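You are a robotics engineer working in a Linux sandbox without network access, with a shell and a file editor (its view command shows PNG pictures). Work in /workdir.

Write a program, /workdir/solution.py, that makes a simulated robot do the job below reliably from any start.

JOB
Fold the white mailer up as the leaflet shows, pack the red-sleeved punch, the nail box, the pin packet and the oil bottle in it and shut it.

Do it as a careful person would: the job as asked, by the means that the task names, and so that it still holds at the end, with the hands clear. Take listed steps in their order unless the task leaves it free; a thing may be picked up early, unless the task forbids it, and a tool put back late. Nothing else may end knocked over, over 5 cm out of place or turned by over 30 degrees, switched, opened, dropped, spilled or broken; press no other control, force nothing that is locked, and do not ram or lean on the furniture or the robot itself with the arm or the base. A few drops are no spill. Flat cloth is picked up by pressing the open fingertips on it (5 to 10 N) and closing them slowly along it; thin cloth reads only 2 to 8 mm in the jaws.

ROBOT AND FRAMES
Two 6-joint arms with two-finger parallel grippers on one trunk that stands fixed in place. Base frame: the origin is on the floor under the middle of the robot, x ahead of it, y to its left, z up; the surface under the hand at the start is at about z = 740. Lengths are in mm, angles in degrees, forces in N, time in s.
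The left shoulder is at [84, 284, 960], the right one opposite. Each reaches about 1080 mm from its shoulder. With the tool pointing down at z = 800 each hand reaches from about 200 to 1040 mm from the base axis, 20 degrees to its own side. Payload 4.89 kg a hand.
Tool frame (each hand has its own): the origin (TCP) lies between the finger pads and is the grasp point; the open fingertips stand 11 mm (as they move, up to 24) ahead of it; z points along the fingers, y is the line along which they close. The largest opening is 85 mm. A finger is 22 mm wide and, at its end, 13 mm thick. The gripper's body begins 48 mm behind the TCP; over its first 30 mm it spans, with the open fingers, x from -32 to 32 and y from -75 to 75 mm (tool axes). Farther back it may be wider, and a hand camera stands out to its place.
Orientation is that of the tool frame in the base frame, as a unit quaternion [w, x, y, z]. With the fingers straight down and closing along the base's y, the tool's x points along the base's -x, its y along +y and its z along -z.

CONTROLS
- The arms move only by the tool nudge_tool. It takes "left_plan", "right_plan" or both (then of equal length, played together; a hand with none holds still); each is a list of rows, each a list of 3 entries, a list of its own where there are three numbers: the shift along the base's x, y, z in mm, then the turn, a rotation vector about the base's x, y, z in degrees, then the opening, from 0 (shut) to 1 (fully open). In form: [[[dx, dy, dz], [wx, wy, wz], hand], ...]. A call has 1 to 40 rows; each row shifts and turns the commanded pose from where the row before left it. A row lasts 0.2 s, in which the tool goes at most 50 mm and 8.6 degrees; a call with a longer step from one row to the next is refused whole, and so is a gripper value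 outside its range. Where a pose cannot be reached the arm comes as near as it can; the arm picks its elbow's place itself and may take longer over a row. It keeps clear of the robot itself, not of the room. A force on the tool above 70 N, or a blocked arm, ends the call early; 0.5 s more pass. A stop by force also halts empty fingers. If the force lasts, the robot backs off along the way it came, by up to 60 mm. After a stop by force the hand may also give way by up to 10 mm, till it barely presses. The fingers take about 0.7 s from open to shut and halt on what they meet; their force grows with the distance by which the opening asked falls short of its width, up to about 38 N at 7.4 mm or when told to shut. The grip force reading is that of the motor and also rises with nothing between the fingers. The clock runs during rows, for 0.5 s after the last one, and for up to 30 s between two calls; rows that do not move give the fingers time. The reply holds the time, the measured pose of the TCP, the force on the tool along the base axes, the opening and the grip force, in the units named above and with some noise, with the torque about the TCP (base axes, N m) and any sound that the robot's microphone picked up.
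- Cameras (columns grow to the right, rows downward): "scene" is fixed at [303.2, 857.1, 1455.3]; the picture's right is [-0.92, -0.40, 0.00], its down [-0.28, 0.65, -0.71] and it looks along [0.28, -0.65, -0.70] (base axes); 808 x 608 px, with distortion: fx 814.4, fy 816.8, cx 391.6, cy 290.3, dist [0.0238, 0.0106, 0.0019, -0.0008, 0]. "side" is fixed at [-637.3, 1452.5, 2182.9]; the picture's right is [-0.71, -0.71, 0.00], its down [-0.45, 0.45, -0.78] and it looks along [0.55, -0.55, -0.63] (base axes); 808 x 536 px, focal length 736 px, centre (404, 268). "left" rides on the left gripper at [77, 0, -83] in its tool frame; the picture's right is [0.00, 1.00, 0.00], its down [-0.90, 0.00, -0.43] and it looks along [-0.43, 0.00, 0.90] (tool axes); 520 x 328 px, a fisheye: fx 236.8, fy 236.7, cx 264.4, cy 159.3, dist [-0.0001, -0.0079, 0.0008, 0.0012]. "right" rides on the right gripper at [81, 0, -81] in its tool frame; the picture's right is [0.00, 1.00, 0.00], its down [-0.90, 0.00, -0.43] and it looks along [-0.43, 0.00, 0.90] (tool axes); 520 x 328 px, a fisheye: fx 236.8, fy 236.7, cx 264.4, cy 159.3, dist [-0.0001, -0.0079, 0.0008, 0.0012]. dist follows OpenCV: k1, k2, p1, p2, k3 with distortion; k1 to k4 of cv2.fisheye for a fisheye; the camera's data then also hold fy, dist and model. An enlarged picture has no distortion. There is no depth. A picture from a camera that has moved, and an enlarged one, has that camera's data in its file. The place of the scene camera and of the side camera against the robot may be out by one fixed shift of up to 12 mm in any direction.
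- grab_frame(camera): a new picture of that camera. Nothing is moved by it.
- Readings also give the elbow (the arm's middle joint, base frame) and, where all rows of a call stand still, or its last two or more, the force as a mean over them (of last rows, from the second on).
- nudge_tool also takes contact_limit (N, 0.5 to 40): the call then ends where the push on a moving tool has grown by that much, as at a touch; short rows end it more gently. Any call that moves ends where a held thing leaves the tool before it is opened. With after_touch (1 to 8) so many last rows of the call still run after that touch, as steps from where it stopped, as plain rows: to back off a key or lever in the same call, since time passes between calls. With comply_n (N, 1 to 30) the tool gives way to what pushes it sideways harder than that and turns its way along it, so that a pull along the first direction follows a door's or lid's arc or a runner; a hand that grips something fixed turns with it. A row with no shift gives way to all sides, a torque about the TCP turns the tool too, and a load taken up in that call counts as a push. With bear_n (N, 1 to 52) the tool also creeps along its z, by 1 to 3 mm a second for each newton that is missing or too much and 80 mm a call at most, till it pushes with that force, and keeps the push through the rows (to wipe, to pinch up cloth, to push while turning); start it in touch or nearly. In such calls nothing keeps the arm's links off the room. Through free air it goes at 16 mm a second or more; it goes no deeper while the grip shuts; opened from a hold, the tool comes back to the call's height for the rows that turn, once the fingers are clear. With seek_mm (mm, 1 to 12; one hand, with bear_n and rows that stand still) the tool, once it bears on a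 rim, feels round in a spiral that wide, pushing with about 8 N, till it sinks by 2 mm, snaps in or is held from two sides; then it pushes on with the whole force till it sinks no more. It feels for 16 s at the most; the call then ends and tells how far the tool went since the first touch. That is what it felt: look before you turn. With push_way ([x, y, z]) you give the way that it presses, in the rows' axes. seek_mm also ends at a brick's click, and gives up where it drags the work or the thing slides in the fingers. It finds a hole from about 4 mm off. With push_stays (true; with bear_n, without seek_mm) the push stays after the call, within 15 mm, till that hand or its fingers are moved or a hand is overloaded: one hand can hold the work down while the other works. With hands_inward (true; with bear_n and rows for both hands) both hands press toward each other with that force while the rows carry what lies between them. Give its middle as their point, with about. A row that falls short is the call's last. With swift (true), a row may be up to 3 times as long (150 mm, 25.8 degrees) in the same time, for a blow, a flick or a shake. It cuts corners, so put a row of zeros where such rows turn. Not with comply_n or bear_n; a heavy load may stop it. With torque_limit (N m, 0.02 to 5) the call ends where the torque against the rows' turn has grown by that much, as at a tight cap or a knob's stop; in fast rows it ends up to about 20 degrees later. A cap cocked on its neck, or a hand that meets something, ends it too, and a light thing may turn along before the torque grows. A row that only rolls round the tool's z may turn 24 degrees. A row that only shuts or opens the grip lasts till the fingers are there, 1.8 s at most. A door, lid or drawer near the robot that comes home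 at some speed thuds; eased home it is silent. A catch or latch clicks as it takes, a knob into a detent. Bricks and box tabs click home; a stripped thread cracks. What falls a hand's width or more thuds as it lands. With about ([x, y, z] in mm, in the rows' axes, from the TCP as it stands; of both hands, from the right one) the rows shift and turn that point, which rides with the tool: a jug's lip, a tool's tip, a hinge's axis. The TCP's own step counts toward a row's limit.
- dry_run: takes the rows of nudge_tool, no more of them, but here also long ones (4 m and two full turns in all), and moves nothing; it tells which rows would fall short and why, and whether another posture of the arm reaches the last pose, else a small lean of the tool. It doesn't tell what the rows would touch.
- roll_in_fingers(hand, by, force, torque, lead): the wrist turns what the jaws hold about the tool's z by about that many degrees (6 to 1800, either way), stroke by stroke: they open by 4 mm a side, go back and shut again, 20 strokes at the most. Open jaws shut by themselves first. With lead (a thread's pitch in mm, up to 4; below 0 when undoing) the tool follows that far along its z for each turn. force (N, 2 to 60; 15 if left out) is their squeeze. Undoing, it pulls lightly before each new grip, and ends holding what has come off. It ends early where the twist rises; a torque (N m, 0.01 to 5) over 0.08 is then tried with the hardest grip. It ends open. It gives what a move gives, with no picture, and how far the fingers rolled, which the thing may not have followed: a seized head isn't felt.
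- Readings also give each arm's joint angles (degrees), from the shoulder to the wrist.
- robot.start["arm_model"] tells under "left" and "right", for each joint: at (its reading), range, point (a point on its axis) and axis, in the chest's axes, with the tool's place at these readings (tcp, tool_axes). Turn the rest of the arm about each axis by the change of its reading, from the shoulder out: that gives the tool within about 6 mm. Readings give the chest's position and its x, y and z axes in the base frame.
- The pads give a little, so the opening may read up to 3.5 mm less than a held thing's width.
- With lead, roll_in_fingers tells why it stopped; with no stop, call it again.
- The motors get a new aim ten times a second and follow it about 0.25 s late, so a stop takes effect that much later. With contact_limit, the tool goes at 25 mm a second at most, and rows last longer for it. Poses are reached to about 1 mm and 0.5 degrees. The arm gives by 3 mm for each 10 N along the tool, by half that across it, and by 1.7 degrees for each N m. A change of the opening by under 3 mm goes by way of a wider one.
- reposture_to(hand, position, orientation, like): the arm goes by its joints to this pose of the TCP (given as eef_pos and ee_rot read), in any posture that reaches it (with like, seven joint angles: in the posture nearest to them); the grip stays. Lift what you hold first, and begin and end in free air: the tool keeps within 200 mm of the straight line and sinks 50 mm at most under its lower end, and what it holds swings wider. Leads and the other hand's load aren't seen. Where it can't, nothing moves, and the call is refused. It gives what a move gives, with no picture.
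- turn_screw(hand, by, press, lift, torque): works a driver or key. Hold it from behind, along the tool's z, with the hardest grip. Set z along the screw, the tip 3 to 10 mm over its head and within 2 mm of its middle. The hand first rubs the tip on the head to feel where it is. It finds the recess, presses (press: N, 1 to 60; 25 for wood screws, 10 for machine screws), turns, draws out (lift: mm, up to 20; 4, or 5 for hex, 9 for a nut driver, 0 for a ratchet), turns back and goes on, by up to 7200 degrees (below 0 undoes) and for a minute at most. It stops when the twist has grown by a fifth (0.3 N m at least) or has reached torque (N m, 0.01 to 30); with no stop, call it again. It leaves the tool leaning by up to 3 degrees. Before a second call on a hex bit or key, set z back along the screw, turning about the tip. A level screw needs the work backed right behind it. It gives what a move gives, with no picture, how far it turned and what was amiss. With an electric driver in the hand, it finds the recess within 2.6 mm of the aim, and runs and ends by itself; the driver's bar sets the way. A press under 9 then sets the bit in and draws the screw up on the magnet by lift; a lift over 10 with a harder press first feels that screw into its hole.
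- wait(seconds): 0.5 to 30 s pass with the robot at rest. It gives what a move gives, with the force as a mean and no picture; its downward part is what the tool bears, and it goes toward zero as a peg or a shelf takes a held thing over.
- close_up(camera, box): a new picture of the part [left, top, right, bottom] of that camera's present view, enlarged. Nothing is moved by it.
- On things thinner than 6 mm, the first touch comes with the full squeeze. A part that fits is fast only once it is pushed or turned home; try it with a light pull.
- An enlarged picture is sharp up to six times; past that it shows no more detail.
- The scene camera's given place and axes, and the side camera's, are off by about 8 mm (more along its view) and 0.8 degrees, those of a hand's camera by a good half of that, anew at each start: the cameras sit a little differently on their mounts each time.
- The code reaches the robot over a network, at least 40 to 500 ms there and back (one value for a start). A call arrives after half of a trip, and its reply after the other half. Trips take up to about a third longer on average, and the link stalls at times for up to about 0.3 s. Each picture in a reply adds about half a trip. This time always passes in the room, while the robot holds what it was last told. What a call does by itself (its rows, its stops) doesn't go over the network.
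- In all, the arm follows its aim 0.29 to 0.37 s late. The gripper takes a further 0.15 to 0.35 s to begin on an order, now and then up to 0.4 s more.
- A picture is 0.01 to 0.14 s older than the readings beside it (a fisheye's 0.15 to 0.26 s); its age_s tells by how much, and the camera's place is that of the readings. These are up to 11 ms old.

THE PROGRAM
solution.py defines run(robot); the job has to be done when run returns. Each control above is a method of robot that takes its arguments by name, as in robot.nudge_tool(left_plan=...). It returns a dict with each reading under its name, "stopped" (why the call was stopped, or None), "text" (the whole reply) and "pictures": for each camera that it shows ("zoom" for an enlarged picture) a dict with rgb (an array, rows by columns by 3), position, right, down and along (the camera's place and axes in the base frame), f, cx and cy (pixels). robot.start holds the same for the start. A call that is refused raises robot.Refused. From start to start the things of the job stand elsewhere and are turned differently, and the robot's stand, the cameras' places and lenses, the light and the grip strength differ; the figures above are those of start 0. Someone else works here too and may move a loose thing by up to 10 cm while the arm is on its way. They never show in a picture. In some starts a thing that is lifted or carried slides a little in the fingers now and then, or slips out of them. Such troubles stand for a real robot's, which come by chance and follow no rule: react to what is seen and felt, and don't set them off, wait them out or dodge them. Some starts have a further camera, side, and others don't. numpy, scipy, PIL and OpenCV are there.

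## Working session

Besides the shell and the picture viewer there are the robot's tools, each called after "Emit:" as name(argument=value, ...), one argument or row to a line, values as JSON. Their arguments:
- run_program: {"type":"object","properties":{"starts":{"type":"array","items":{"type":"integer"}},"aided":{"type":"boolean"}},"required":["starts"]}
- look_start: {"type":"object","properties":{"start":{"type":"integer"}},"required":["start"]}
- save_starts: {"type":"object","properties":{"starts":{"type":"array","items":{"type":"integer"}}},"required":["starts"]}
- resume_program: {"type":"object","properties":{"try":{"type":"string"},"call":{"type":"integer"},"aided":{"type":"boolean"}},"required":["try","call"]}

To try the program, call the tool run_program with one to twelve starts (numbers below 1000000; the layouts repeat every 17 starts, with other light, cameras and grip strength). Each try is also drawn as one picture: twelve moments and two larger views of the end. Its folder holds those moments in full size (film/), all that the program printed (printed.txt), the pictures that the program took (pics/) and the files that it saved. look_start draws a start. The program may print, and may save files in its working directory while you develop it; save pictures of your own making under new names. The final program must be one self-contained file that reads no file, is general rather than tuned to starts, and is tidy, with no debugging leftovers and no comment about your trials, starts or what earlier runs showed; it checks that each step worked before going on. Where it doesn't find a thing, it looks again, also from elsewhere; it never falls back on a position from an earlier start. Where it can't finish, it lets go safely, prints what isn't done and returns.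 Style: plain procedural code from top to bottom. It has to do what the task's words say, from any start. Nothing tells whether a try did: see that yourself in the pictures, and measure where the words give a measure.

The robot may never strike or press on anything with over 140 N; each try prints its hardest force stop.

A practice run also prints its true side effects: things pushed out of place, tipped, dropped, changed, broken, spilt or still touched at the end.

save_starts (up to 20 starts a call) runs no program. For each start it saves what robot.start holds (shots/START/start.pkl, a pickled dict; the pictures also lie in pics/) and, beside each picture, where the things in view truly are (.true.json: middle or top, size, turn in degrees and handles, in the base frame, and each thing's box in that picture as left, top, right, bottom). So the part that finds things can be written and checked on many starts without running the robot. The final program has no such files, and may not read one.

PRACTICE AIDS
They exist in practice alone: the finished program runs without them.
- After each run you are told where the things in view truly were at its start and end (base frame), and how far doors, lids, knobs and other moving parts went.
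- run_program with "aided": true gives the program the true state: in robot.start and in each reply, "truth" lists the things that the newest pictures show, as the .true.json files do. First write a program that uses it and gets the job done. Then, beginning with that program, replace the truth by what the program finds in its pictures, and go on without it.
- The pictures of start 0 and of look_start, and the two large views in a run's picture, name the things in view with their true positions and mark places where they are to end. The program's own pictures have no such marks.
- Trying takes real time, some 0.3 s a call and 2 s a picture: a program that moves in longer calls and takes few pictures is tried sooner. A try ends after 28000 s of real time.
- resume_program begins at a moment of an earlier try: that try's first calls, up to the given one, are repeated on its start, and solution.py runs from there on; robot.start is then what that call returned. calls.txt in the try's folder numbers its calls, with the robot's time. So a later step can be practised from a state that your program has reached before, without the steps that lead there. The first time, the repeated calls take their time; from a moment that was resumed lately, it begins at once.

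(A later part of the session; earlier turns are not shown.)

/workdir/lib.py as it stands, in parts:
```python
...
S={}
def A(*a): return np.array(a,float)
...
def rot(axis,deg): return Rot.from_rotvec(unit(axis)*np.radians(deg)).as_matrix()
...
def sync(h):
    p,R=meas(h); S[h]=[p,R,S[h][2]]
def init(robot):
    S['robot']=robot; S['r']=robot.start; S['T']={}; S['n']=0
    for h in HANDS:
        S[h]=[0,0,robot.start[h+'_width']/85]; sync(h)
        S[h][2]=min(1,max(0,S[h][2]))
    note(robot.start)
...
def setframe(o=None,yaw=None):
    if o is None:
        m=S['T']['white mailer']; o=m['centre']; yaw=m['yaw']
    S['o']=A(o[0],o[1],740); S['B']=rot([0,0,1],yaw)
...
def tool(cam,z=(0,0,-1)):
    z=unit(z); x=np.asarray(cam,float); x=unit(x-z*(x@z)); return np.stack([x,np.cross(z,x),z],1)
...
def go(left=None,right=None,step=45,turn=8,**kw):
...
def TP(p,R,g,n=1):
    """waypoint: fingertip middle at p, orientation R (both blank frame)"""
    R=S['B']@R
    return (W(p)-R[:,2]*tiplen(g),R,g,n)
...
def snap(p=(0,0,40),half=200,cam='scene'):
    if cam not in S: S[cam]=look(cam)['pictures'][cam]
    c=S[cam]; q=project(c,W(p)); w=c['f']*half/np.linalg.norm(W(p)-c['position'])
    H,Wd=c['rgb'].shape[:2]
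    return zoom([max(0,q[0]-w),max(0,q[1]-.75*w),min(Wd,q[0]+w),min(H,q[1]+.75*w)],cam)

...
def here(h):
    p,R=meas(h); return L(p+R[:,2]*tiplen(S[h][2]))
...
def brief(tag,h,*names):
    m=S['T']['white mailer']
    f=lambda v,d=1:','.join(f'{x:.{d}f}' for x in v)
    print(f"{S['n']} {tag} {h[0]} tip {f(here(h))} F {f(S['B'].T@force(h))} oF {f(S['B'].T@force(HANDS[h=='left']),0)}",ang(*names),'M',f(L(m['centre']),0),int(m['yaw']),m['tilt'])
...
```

```bash
cd /workdir; ./lg
```

```text
/workdir/runs/015_start4 07:15
   STOP 3 row 4 (right hand): the force on the tool passed its limit 
22 held r tip 74.8,-4.6,1.7 F 2.4,-7.0,27.3 oF -1,-1,-0  M 0,0,1 -87 0
23 under l tip -49.4,-117.5,-11.8 F -0.5,-4.1,0.9 oF 2,-1,22 fw=3.1 M 0,4,1 -88 0
24 to10 l tip -50.1,-115.4,2.9 F -0.1,-0.9,-4.5 oF 0,-1,26 fw=16.3 M 0,4,1 -88 0
25 to20 l tip -49.4,-113.3,8.9 F -0.8,-2.3,-4.2 oF 0,-1,25 fw=22.7 M -1,4,1 -88 0
26 to30 l tip -49.6,-111.5,18.9 F -0.8,-3.0,-4.2 oF 1,-1,25 fw=30.1 M -1,5,1 -88 0
27 to60 l tip -49.1,-95.4,40.6 F 0.6,-3.5,-1.6 oF 1,-0,25 fw=55.6 M -1,5,1 -89 0
28  back50 l tip -49.9,-101.0,31.7 F -0.5,-2.3,-0.4 oF 0,0,24 fw=45.6 M -1,5,1 -89 0
29  back40 l tip -48.0,-106.8,23.0 F 2.4,-0.7,-0.8 oF 2,-0,25 fw=36.7 M -1,5,1 -89 0
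30 released l tip -49.9,-113.7,10.4 F -0.7,-0.2,0.5 oF -0,1,24 fw=27.3 M -1,5,1 -89 0
31 later l tip -49.8,-113.8,10.5 F 0.1,-0.0,-0.3 oF -0,-0,25 fw=27.3 M -1,5,1 -89 0
32 to90 l tip -48.2,-72.6,50.1 F 0.0,-3.2,1.9 oF 0,-0,25 fw=82.2 M -1,5,1 -89 0
33  back80 l tip -49.6,-81.3,48.0 F 1.0,-2.0,0.7 oF -0,1,25 fw=75.0 M -1,5,1 -89 0
34  back70 l tip -49.6,-90.2,44.4 F -0.6,-1.4,-0.3 oF -0,1,24 fw=64.4 M -1,5,1 -89 0
35 released l tip -48.8,-114.3,9.7 F 1.1,-0.9,-0.2 oF 1,1,25 fw=42.5 M -1,5,1 -89 0
36 later l tip -48.8,-114.3,9.7 F 0.3,-0.1,0.5 oF -0,0,24 fw=42.5 M -1,5,1 -89 0
37 to110 l tip -48.6,-56.4,47.8 F 0.2,-3.6,2.4 oF -0,0,24 fw=99.7 M -1,5,1 -89 0
38  back100 l tip -50.1,-65.3,48.4 F -1.5,-2.5,0.7 oF 1,1,24 fw=90.5 M -1,5,1 -89 0
39  back90 l tip -49.7,-73.5,49.7 F 0.6,-1.4,0.8 oF 1,0,24 fw=82.6 M -1,5,1 -89 0
40 released l tip -50.5,-113.9,9.2 F -0.1,0.7,0.1 oF 1,0,25 fw=52.3 M -1,5,1 -89 0
41 later l tip -50.5,-114.2,9.3 F -1.0,0.3,-0.2 oF -1,1,25 fw=52.3 M -1,5,1 -89 0
42 to130 l tip -48.7,-41.5,39.3 F -0.4,-3.1,4.5 oF 0,0,25 fw=119.7 M -1,5,1 -89 0
43  back120 l tip -50.0,-49.8,43.1 F -0.8,-1.9,0.3 oF -0,1,25 fw=109.6 M -1,5,1 -89 0
44  back110 l tip -49.8,-56.1,46.4 F -0.5,-2.1,0.1 oF 1,0,24 fw=100.2 M -1,5,1 -89 0
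45 released l tip -49.5,-114.5,8.9 F 0.6,-0.6,0.0 oF 0,1,24 fw=63.9 M -1,5,1 -89 0
46 later l tip -49.5,-114.5,9.0 F 0.1,-0.5,0.0 oF 1,0,24 fw=63.9 M -1,5,1 -89 0
47 later l tip -49.5,-114.5,9.0 F 0.4,-0.5,-0.1 oF -1,1,25 fw=63.9 M -1,5,1 -89 0
48 later l tip -49.5,-114.5,9.0 F 0.4,-0.2,0.4 oF -1,-0,25 fw=63.9 M -1,5,1 -89 0
49 later l tip -49.5,-114.5,9.0 F 0.1,-0.2,-0.2 oF 1,0,25 fw=63.8 M -1,5,1 -89 0
```

```bash
cd /workdir
cat >> lib.py <<'EOF'
def sd(a): return np.sin(np.radians(a))
def cd(a): return np.cos(np.radians(a))
def PT(p,R,g,ox=0,oy=0,n=1):
    return TP(A(*p)-ox*R[:,0]-oy*R[:,1],R,g,n)
STILL=lambda n:(None,None,None,n)
DOWN=tool((0,-1,0))
def press(h,p,R,g=0,n=22,up=60):
    go(**{h:[TP(A(*p)+A(0,0,up),R,g,2),TP(A(*p)+A(0,0,5),R,g,3),STILL(2)]})
    go(**{h:[STILL(7)]},bear_n=n,push_stays=True,push_way=[0,0,-1]); sync(h)
def rise(h,d=60):
    sync(h); go(**{h:[(S[h][0]+A(0,0,6),None,None,1),(S[h][0]+A(0,0,d),None,None,1)]})
def wv(v): return (S['B']@A(*v)).tolist()
EOF
cat > e/e5.py <<'EOF'
def back_wall():
    N=('back wall','lid','tuck flap'); h='left'; u=30
    press('right',(u,0,3),DOWN); setframe(); brief('held','right')
    F=lambda v,z,n=1: PT((u,v,z),DOWN,0,11,0,n)
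    go(left=[F(305,200),F(305,8),STILL(2)])
    go(left=[STILL(6)],bear_n=3,push_stays=True); z0=here(h)[2]; sync(h); brief('table',h)
    go(left=[F(294,z0+.3,3),STILL(1)])
    kw=dict(bear_n=6,push_way=wv((0,-1,0)),push_stays=True)
    go(left=[STILL(6)],**kw); sync(h); brief('push',h,*N)
    v0=here(h)[1]-11; z0=here(h)[2]; u=here(h)[0]
    for a0 in (0,9,18):
        go(left=[F(v0-230*(1-cd(a)),z0+230*sd(a)) for a in np.arange(a0+1.5,a0+9.1,1.5)],**kw); brief('up',h,*N)
    sync(h)
    def arc(a): return F(59+230*cd(a),230*sd(a)-20) if a<=90 else F(59+210*cd(a)+1.5,210*sd(a)+1.5-1.5*cd(a))
    go(left=[arc(38)+(),arc(45),arc(52),arc(60)],step=12); brief('60',h,*N)
    if S['T']['back wall']['now']<40: return False
    go(left=[arc(a) for a in range(55,19,-5)]); brief('rel',h,*N)
    rise('right',60); press('right',(205,0,3),tool((1,0,0)),g=.9); brief('held','right'); u=50
    setframe()
    go(left=[arc(a) for a in range(20,151,5)]); brief('150',h,*N); snap()
    go(left=[arc(a) for a in range(154,171,4)]+[STILL(3)]); brief('170',h,*N)
    go(left=[arc(a) for a in range(165,69,-5)]); brief('rel',h,*N)
    go(left=[F(140,270),F(-60,270),F(-150,270)])
    return True
def front_wall():
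    h='left'; FW='front wall'; u=70; setframe()
    def F(v,z,t,n=1):
        R=rot((1,0,0),t)@DOWN
        return PT((u,v,z),R,0,-11,0,n)
    go(left=[F(-140,100,35),F(-140,-14,35),F(-107,-14,35,3)]); brief('under',h,FW)
    def arc(a,r=48):
        t=min(35,max(0,80-a)); return F(-59-r*cd(a)-1.5*sd(a),r*sd(a)+1.5-1.5*cd(a),t)
    go(left=[arc(a) for a in range(-10,91,5)]); brief('90',h,FW)
    def arc2(a,r=45): return PT((u,-59-r*cd(a)-1.5*sd(a),r*sd(a)+1.5-1.5*cd(a)),DOWN,0,-11)
    for top in (150,162):
        go(left=[arc2(a) for a in np.arange(90,top+1,6)]+[STILL(3)]); brief(f'{top}',h,FW)
        go(left=[arc2(a) for a in np.arange(top,59,-6)]); brief('rel',h,FW)
    rise(h,150); rise('right',150); snap()
def run(robot):
    init(robot); setframe()
    if back_wall(): front_wall()
EOF
./mk e/e5.py
```

```text
(no output)
```

Emit:
resume_program(
  try="015_start4",
  call=20,
  aided=true,
)

```text
start 4: the program ran to its end; ended at 59 s after 10 calls; force stops 1, the hardest at 70 N; side effects: set box is still touched; picture: runs/016_start4/film.png
truly, at the start (base frame, mm): white mailer middle [575.0, -139.0, 741.0], turned -86.0 degrees; red-sleeved punch middle [576.0, -459.0, 762.0], turned -48.0 degrees; white mailer inside top [579.0, -139.0, 743.0], turned -86.0 degrees; nail box middle [560.0, 330.0, 751.0], turned -100.0 degrees; pin packet middle [723.0, 122.0, 749.0], turned 125.0 degrees; oil bottle middle [718.0, 273.0, 749.0], turned 101.0 degrees; white mailer right front ear middle [497.0, -277.0, 741.0], turned to -0.0 degrees (shut 90.0, open 0.0); white mailer front wall middle [486.0, -146.0, 741.0], turned to 0.0 degrees (shut 90.0, open 0.0); white mailer right outer wall middle [586.0, -278.0, 741.0],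 turned to -0.0 degrees (shut 90.0, open 0.0); white mailer right wall top middle [589.0, -312.0, 741.0], turned to 0.0 degrees (shut 90.0, open 0.0); white mailer right inner wall middle [591.0, -345.0, 741.0], turned to 0.0 degrees (shut 90.0, open 0.0); white mailer right back ear middle [673.0, -263.0, 741.0], turned to 0.0 degrees (shut 90.0, open 0.0); white mailer left inner wall middle [559.0, 66.0, 741.0], turned to 0.0 degrees (shut 90.0, open 0.0); white mailer back wall middle [665.0, -132.0, 741.0], turned to -0.0 degrees (shut 90.0, open 0.0); white mailer left front ear middle [477.0, -16.0, 741.0], turned to -0.0 degrees (shut 90.0, open 0.0); white mailer left wall top middle [562.0, 33.0, 741.0], turned to 0.0 degrees (shut 90.0, open 0.0)
truly, at the end (base frame, mm): white mailer middle [487.0, -78.0, 741.0], turned -87.0 degrees; red-sleeved punch middle [576.0, -459.0, 762.0], turned -48.0 degrees; white mailer inside top [491.0, -78.0, 743.0], turned -87.0 degrees; nail box middle [560.0, 330.0, 751.0], turned -100.0 degrees; pin packet middle [723.0, 122.0, 749.0], turned 125.0 degrees; oil bottle middle [718.0, 273.0, 749.0], turned 101.0 degrees; white mailer front wall middle [397.0, -82.0, 742.0], turned to 0.2 degrees (shut 90.0, open 0.0); white mailer back wall middle [576.0, -73.0, 741.0], turned to 0.0 degrees (shut 90.0, open 0.0); white mailer right outer wall middle [494.0, -217.0, 741.0], turned to 0.0 degrees (shut 90.0, open 0.0); white mailer right front ear middle [405.0, -213.0, 742.0], turned to 0.0 degrees (shut 90.0, open 0.0); white mailer right back ear middle [581.0, -204.0, 742.0], turned to 0.3 degrees (shut 90.0, open 0.0); white mailer right wall top middle [495.0, -250.0, 742.0], turned to -0.0 degrees (shut 90.0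, open 0.0); white mailer left outer wall middle [480.0, 61.0, 742.0], turned to 0.1 degrees (shut 90.0, open 0.0); white mailer right inner wall middle [497.0, -284.0, 742.0], turned to -0.0 degrees (shut 90.0, open 0.0); white mailer lid middle [664.0, -69.0, 742.0], turned to -0.0 degrees (shut 90.0, open 0.0); white mailer left front ear middle [392.0, 49.0, 742.0], turned to 0.0 degrees (shut 90.0, open 0.0)
truly, parts that move: white mailer right front ear turns from 90 (shut) to 0 (open) degrees: -0 at the start, -0 to -0 on the way, 0 at the end; white mailer front wall turns from 90 (shut) to 0 (open) degrees: 0 at the start, 0 to 0 on the way, 0 at the end; white mailer right outer wall turns from 90 (shut) to 0 (open) degrees: -0 at the start, -0 to -0 on the way, 0 at the end; white mailer right wall top turns from 90 (shut) to 0 (open) degrees: 0 at the start, 0 to 0 on the way, 0 at the end; white mailer right inner wall turns from 90 (shut) to 0 (open) degrees: 0 at the start, 0 to 0 on the way, 0 at the end; white mailer right back ear turns from 90 (shut) to 0 (open) degrees: 0 at the start, 0 to 0 on the way, 0 at the end; white mailer left inner wall turns from 90 (shut) to 0 (open) degrees: 0 at the start, 0 to 0 on the way, 0 at the end; white mailer back wall turns from 90 (shut) to 0 (open) degrees: -0 at the start, -0 to -0 on the way, 0 at the end
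```

```bash
cd /workdir; ./lg
```

```text
/workdir/runs/016_start4 07:21
2 held r tip 28.6,0.5,2.2 F 3.2,-5.6,23.0 oF 0,-0,-0  M 0,0,1 -87 0
4 table l tip 20.2,307.7,194.5 F 0.7,0.4,0.4 oF 1,-5,22  M 0,0,1 -87 0
6 push l tip 29.5,293.7,192.3 F -0.2,-0.9,0.5 oF 1,-4,23 bw=0.0 l=-0.0 M 0,0,1 -87 0
7 up l tip 30.7,280.6,228.4 F -0.7,0.3,0.1 oF -0,-4,23 bw=0.0 l=-0.0 M 0,0,1 -87 0
8 up l tip 29.5,262.5,265.3 F 0.2,0.9,0.9 oF 0,-4,22 bw=0.0 l=-0.0 M 0,0,1 -87 0
9 up l tip 30.5,237.9,298.1 F -0.1,-0.6,-0.3 oF 0,-4,22 bw=0.0 l=-0.0 M 0,0,1 -87 0
10 60 l tip 27.8,185.0,177.1 F 0.5,0.3,-0.5 oF 0,-3,22 bw=0.0 l=-0.0 M 0,1,1 -87 0
```

```bash
cd /workdir && ls && cat lib.py && cat e/e5.py && cat mk lg
```

```text
__pycache__
e
lg
lib.py
mk
pics
runs
shots
solution.py
start0
tools
v
import re
import numpy as np
from scipy.spatial.transform import Rotation as Rot
HANDS=('left','right')
S={}
def A(*a): return np.array(a,float)
def unit(v): v=np.asarray(v,float); return v/np.linalg.norm(v)
def rot(axis,deg): return Rot.from_rotvec(unit(axis)*np.radians(deg)).as_matrix()
def qmat(q): return Rot.from_quat([q[1],q[2],q[3],q[0]]).as_matrix()
def meas(h):
    r=S['r']; return np.array(r[h+'_eef_pos'],float),qmat(r[h+'_ee_rot'])
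def force(h): return np.array(S['r'][h+'_contact_force'],float)
def sync(h):
    p,R=meas(h); S[h]=[p,R,S[h][2]]
def init(robot):
    S['robot']=robot; S['r']=robot.start; S['T']={}; S['n']=0
    for h in HANDS:
        S[h]=[0,0,robot.start[h+'_width']/85]; sync(h)
        S[h][2]=min(1,max(0,S[h][2]))
    note(robot.start)
def note(r):
    for t in r.get('truth',[]) or []:
        S['T'][t['name'].replace('white mailer ','')]=dict(t,t=r.get('t'))
def setframe(o=None,yaw=None):
    if o is None:
        m=S['T']['white mailer']; o=m['centre']; yaw=m['yaw']
    S['o']=A(o[0],o[1],740); S['B']=rot([0,0,1],yaw)
def W(p): return S['o']+S['B']@np.asarray(p,float)
def L(p): return S['B'].T@(np.asarray(p,float)-S['o'])
def tool(cam,z=(0,0,-1)):
    z=unit(z); x=np.asarray(cam,float); x=unit(x-z*(x@z)); return np.stack([x,np.cross(z,x),z],1)
def tiplen(g):
    return np.sqrt(57.2**2-(g*42.5-5.7)**2)-32.8
def poses(h,way,step,turn):
    p,R,g=S[h]; out=[]
    for w in way:
        q=p if w[0] is None else np.asarray(w[0],float); Q=R if w[1] is None else w[1]; k=g if w[2] is None else w[2]
        rv=Rot.from_matrix(Q@R.T).as_rotvec()
        n=int(max(w[3] if len(w)>3 else 1,np.ceil(np.linalg.norm(q-p)/step),np.ceil(np.degrees(np.linalg.norm(rv))/turn)))
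        for i in range(1,n+1): out.append([p+(q-p)*i/n,Rot.from_rotvec(rv*i/n).as_matrix()@R,g+(k-g)*i/n])
        p,R,g=q,Q,k
    return out
def torows(h,ps):
    p,R,g=S[h]; out=[]
    for q,Q,k in ps:
        out.append([(q-p).tolist(),np.degrees(Rot.from_matrix(Q@R.T).as_rotvec()).tolist(),float(min(1,max(0,k)))]); p,R=q,Q
    return out
def go(left=None,right=None,step=45,turn=8,**kw):
    P={h:poses(h,w,step,turn) for h,w in (('left',left),('right',right)) if w}
    n=max(len(p) for p in P.values())
    for h in P: P[h]+=[P[h][-1]]*(n-len(P[h]))
    while n:
        k=min(n,40)
        r=S['robot'].nudge_tool(**{h+'_plan':torows(h,p[:k]) for h,p in P.items()},**kw)
        S['r']=r; note(r); S['n']+=1
        if r['stopped']:
            k=min(k,int(re.search(r'row (\d+)',r['stopped']).group(1)))
            for h in P: S[h][2]=P[h][k-1][2]; sync(h)
            if 'held thing' not in r['stopped']:
                print('   STOP',S['n'],str(r['stopped'])[11:70]); return r
            P={h:poses(h,[p[k-1]],step,turn)+p[k:] for h,p in P.items()}
            n=max(len(p) for p in P.values())
            for h in P: P[h]=[P[h][0]]*(n-len(P[h]))+P[h]
            continue
        for h in P: S[h]=list(P[h][k-1]); P[h]=P[h][k:]
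        n-=k
    return r
def TP(p,R,g,n=1):
    """waypoint: fingertip middle at p, orientation R (both blank frame)"""
    R=S['B']@R
    return (W(p)-R[:,2]*tiplen(g),R,g,n)
def look(cam='scene'):
    r=S['robot'].grab_frame(camera=cam); note(r); S['n']+=1; return r
def zoom(box,cam='scene'):
    r=S['robot'].close_up(camera=cam,box=[int(b) for b in box]); note(r); S['n']+=1; return r
def show(tag,names=()):
    s=f"{S['n']:3d} {tag:10s} t={S['r']['t']:.0f}"
    for h in HANDS:
        p,R=meas(h); g=S['r'][h+'_width']
        s+=f" |{h[0]} tip{np.round(L(p+R[:,2]*tiplen(g/85)),1).tolist()} F{np.round(S['B'].T@force(h),1).tolist()} w{g}"
    print(s)
    if names: print('       ',{n:(S['T'][n]['now'] if S['T'][n]['t']==S['r']['t'] else str(S['T'][n]['now'])+'?') for n in names if n in S['T']})
def project(c,P):
    P=np.asarray(P,float); d=P-c['position']
    x=d@c['right']; y=d@c['down']; z=d@c['along']
    f=c['f']; fy=c.get('fy',f); m=c.get('model')
    if m=='fisheye':
        r=np.hypot(x,y)+1e-9; th=np.arctan2(r,z); k=c['dist']; t2=th*th
        td=th*(1+t2*(k[0]+t2*(k[1]+t2*(k[2]+t2*k[3]))))
        a=x/r*td; b=y/r*td
    else:
        z=np.maximum(z,1e-3); a=x/z; b=y/z
        if 'dist' in c:
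            k1,k2,p1,p2,k3=c['dist']; r2=np.minimum(a*a+b*b,2); s=1+r2*(k1+r2*(k2+r2*k3))
            a,b=a*s+2*p1*a*b+p2*(r2+2*a*a), b*s+p1*(r2+2*b*b)+2*p2*a*b
    return np.stack([a*f+c['cx'],b*fy+c['cy']],-1)
def snap(p=(0,0,40),half=200,cam='scene'):
    if cam not in S: S[cam]=look(cam)['pictures'][cam]
    c=S[cam]; q=project(c,W(p)); w=c['f']*half/np.linalg.norm(W(p)-c['position'])
    H,Wd=c['rgb'].shape[:2]
    return zoom([max(0,q[0]-w),max(0,q[1]-.75*w),min(Wd,q[0]+w),min(H,q[1]+.75*w)],cam)

def hold(h,p,R,g=0,n=15):
    go(**{h:[TP(A(*p)+A(0,0,40),R,g),TP(A(*p)+A(0,0,6),R,g,2)]})
    r=go(**{h:[(None,None,None,4)]},bear_n=n,push_stays=True); sync(h); return r
def here(h):
    p,R=meas(h); return L(p+R[:,2]*tiplen(S[h][2]))
def ang(*names):
    return ' '.join(f"{''.join(w[0] for w in n.split())}={S['T'][n]['now']}{'' if S['T'][n]['t']==S['r']['t'] else '?'}" for n in names if n in S['T'])
def brief(tag,h,*names):
    m=S['T']['white mailer']
    f=lambda v,d=1:','.join(f'{x:.{d}f}' for x in v)
    print(f"{S['n']} {tag} {h[0]} tip {f(here(h))} F {f(S['B'].T@force(h))} oF {f(S['B'].T@force(HANDS[h=='left']),0)}",ang(*names),'M',f(L(m['centre']),0),int(m['yaw']),m['tilt'])
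def print(*a):
    with open('log.txt','a') as f: f.write(' '.join(str(x) for x in a)+'\n')
def tail(r): print('      ',[l[:200] for l in r['text'].split('\n') if not l.startswith(('t:','left','right','chest'))])

def drag_to(h,xy):
    D=tool((0,-1,0))
    for i in range(6):
        setframe(); d=A(xy[0],xy[1],740)-S['o']
        if np.linalg.norm(d)<5: break
        d=S['B'].T@d*2; d*=min(1,110/np.linalg.norm(d))
        a=A(0,30,0)-d/2
        go(**{h:[TP(a+A(0,0,40),D,0,2),TP(a+A(0,0,9),D,0,2),(None,None,None,2)]})
        go(**{h:[(None,None,None,6)]},bear_n=14,push_stays=True); sync(h)
        go(**{h:[(S[h][0]+S['B']@d,None,None,8)]},bear_n=14,push_stays=True); sync(h)
        go(**{h:[(S[h][0]+A(0,0,40),None,None,2)]})
    setframe()
def sd(a): return np.sin(np.radians(a))
def cd(a): return np.cos(np.radians(a))
def PT(p,R,g,ox=0,oy=0,n=1):
    return TP(A(*p)-ox*R[:,0]-oy*R[:,1],R,g,n)
STILL=lambda n:(None,None,None,n)
DOWN=tool((0,-1,0))
def press(h,p,R,g=0,n=22,up=60):
    go(**{h:[TP(A(*p)+A(0,0,up),R,g,2),TP(A(*p)+A(0,0,5),R,g,3),STILL(2)]})
    go(**{h:[STILL(7)]},bear_n=n,push_stays=True,push_way=[0,0,-1]); sync(h)
def rise(h,d=60):
    sync(h); go(**{h:[(S[h][0]+A(0,0,6),None,None,1),(S[h][0]+A(0,0,d),None,None,1)]})
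def wv(v): return (S['B']@A(*v)).tolist()
def back_wall():
    N=('back wall','lid','tuck flap'); h='left'; u=30
    press('right',(u,0,3),DOWN); setframe(); brief('held','right')
    F=lambda v,z,n=1: PT((u,v,z),DOWN,0,11,0,n)
    go(left=[F(305,200),F(305,8),STILL(2)])
    go(left=[STILL(6)],bear_n=3,push_stays=True); z0=here(h)[2]; sync(h); brief('table',h)
    go(left=[F(294,z0+.3,3),STILL(1)])
    kw=dict(bear_n=6,push_way=wv((0,-1,0)),push_stays=True)
    go(left=[STILL(6)],**kw); sync(h); brief('push',h,*N)
    v0=here(h)[1]-11; z0=here(h)[2]; u=here(h)[0]
    for a0 in (0,9,18):
        go(left=[F(v0-230*(1-cd(a)),z0+230*sd(a)) for a in np.arange(a0+1.5,a0+9.1,1.5)],**kw); brief('up',h,*N)
    sync(h)
    def arc(a): return F(59+230*cd(a),230*sd(a)-20) if a<=90 else F(59+210*cd(a)+1.5,210*sd(a)+1.5-1.5*cd(a))
    go(left=[arc(38)+(),arc(45),arc(52),arc(60)],step=12); brief('60',h,*N)
    if S['T']['back wall']['now']<40: return False
    go(left=[arc(a) for a in range(55,19,-5)]); brief('rel',h,*N)
    rise('right',60); press('right',(205,0,3),tool((1,0,0)),g=.9); brief('held','right'); u=50
    setframe()
    go(left=[arc(a) for a in range(20,151,5)]); brief('150',h,*N); snap()
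    go(left=[arc(a) for a in range(154,171,4)]+[STILL(3)]); brief('170',h,*N)
    go(left=[arc(a) for a in range(165,69,-5)]); brief('rel',h,*N)
    go(left=[F(140,270),F(-60,270),F(-150,270)])
    return True
def front_wall():
    h='left'; FW='front wall'; u=70; setframe()
    def F(v,z,t,n=1):
        R=rot((1,0,0),t)@DOWN
        return PT((u,v,z),R,0,-11,0,n)
    go(left=[F(-140,100,35),F(-140,-14,35),F(-107,-14,35,3)]); brief('under',h,FW)
    def arc(a,r=48):
        t=min(35,max(0,80-a)); return F(-59-r*cd(a)-1.5*sd(a),r*sd(a)+1.5-1.5*cd(a),t)
    go(left=[arc(a) for a in range(-10,91,5)]); brief('90',h,FW)
    def arc2(a,r=45): return PT((u,-59-r*cd(a)-1.5*sd(a),r*sd(a)+1.5-1.5*cd(a)),DOWN,0,-11)
    for top in (150,162):
        go(left=[arc2(a) for a in np.arange(90,top+1,6)]+[STILL(3)]); brief(f'{top}',h,FW)
        go(left=[arc2(a) for a in np.arange(top,59,-6)]); brief('rel',h,FW)
    rise(h,150); rise('right',150); snap()
def run(robot):
    init(robot); setframe()
    if back_wall(): front_wall()
#!/bin/bash
cat lib.py "$@" > solution.py; python3 -m py_compile solution.py
#!/bin/bash
d=$(ls -d /workdir/runs/* | tail -1); [ -n "$1" ] && d=$(ls -d /workdir/runs/$1* | tail -1); echo $d $(date +%H:%M); cat $d/log.txt | cut -c1-${2:-230}; tail -5 $d/printed.txt 2>/dev/null| cut -c1-300
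```

View /workdir/start0/pics/000_scene.png

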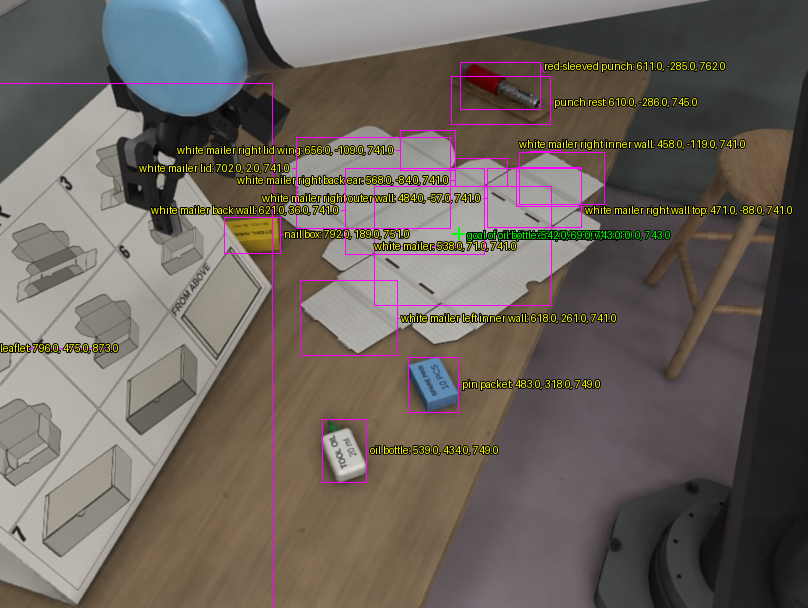

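```bash
cd /workdir && ls runs v pics tools && ./lg && cat runs/016*/calls.txt | cut -c1-400 | tail -12
```

```text
pics:

runs:
002_start9
003_start4
004_start4
005_start4
006_start4
007_start4
008_start4
009_start4
010_start4
011_start4
012_start4
013_start4
014_start4
015_start4
016_start4

tools:
cam.py
sheet.py

v:
blank.png
layouts.txt
leaf.png
m0.png
m1.png
m2.png
s.png
top.png
/workdir/runs/016_start4 07:22
2 held r tip 28.6,0.5,2.2 F 3.2,-5.6,23.0 oF 0,-0,-0  M 0,0,1 -87 0
4 table l tip 20.2,307.7,194.5 F 0.7,0.4,0.4 oF 1,-5,22  M 0,0,1 -87 0
6 push l tip 29.5,293.7,192.3 F -0.2,-0.9,0.5 oF 1,-4,23 bw=0.0 l=-0.0 M 0,0,1 -87 0
7 up l tip 30.7,280.6,228.4 F -0.7,0.3,0.1 oF -0,-4,23 bw=0.0 l=-0.0 M 0,0,1 -87 0
8 up l tip 29.5,262.5,265.3 F 0.2,0.9,0.9 oF 0,-4,22 bw=0.0 l=-0.0 M 0,0,1 -87 0
9 up l tip 30.5,237.9,298.1 F -0.1,-0.6,-0.3 oF 0,-4,22 bw=0.0 l=-0.0 M 0,0,1 -87 0
10 60 l tip 27.8,185.0,177.1 F 0.5,0.3,-0.5 oF 0,-3,22 bw=0.0 l=-0.0 M 0,1,1 -87 0
19 34.5 s nudge_tool
20 35.5 s nudge_tool
21 37.6 s nudge_tool
22 39.6 s nudge_tool
23 42.6 s nudge_tool
24 44.5 s nudge_tool
25 46.1 s nudge_tool
26 48.0 s nudge_tool
27 49.9 s nudge_tool
28 51.7 s nudge_tool
29 53.6 s nudge_tool
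30 59.1 s nudge_tool
```

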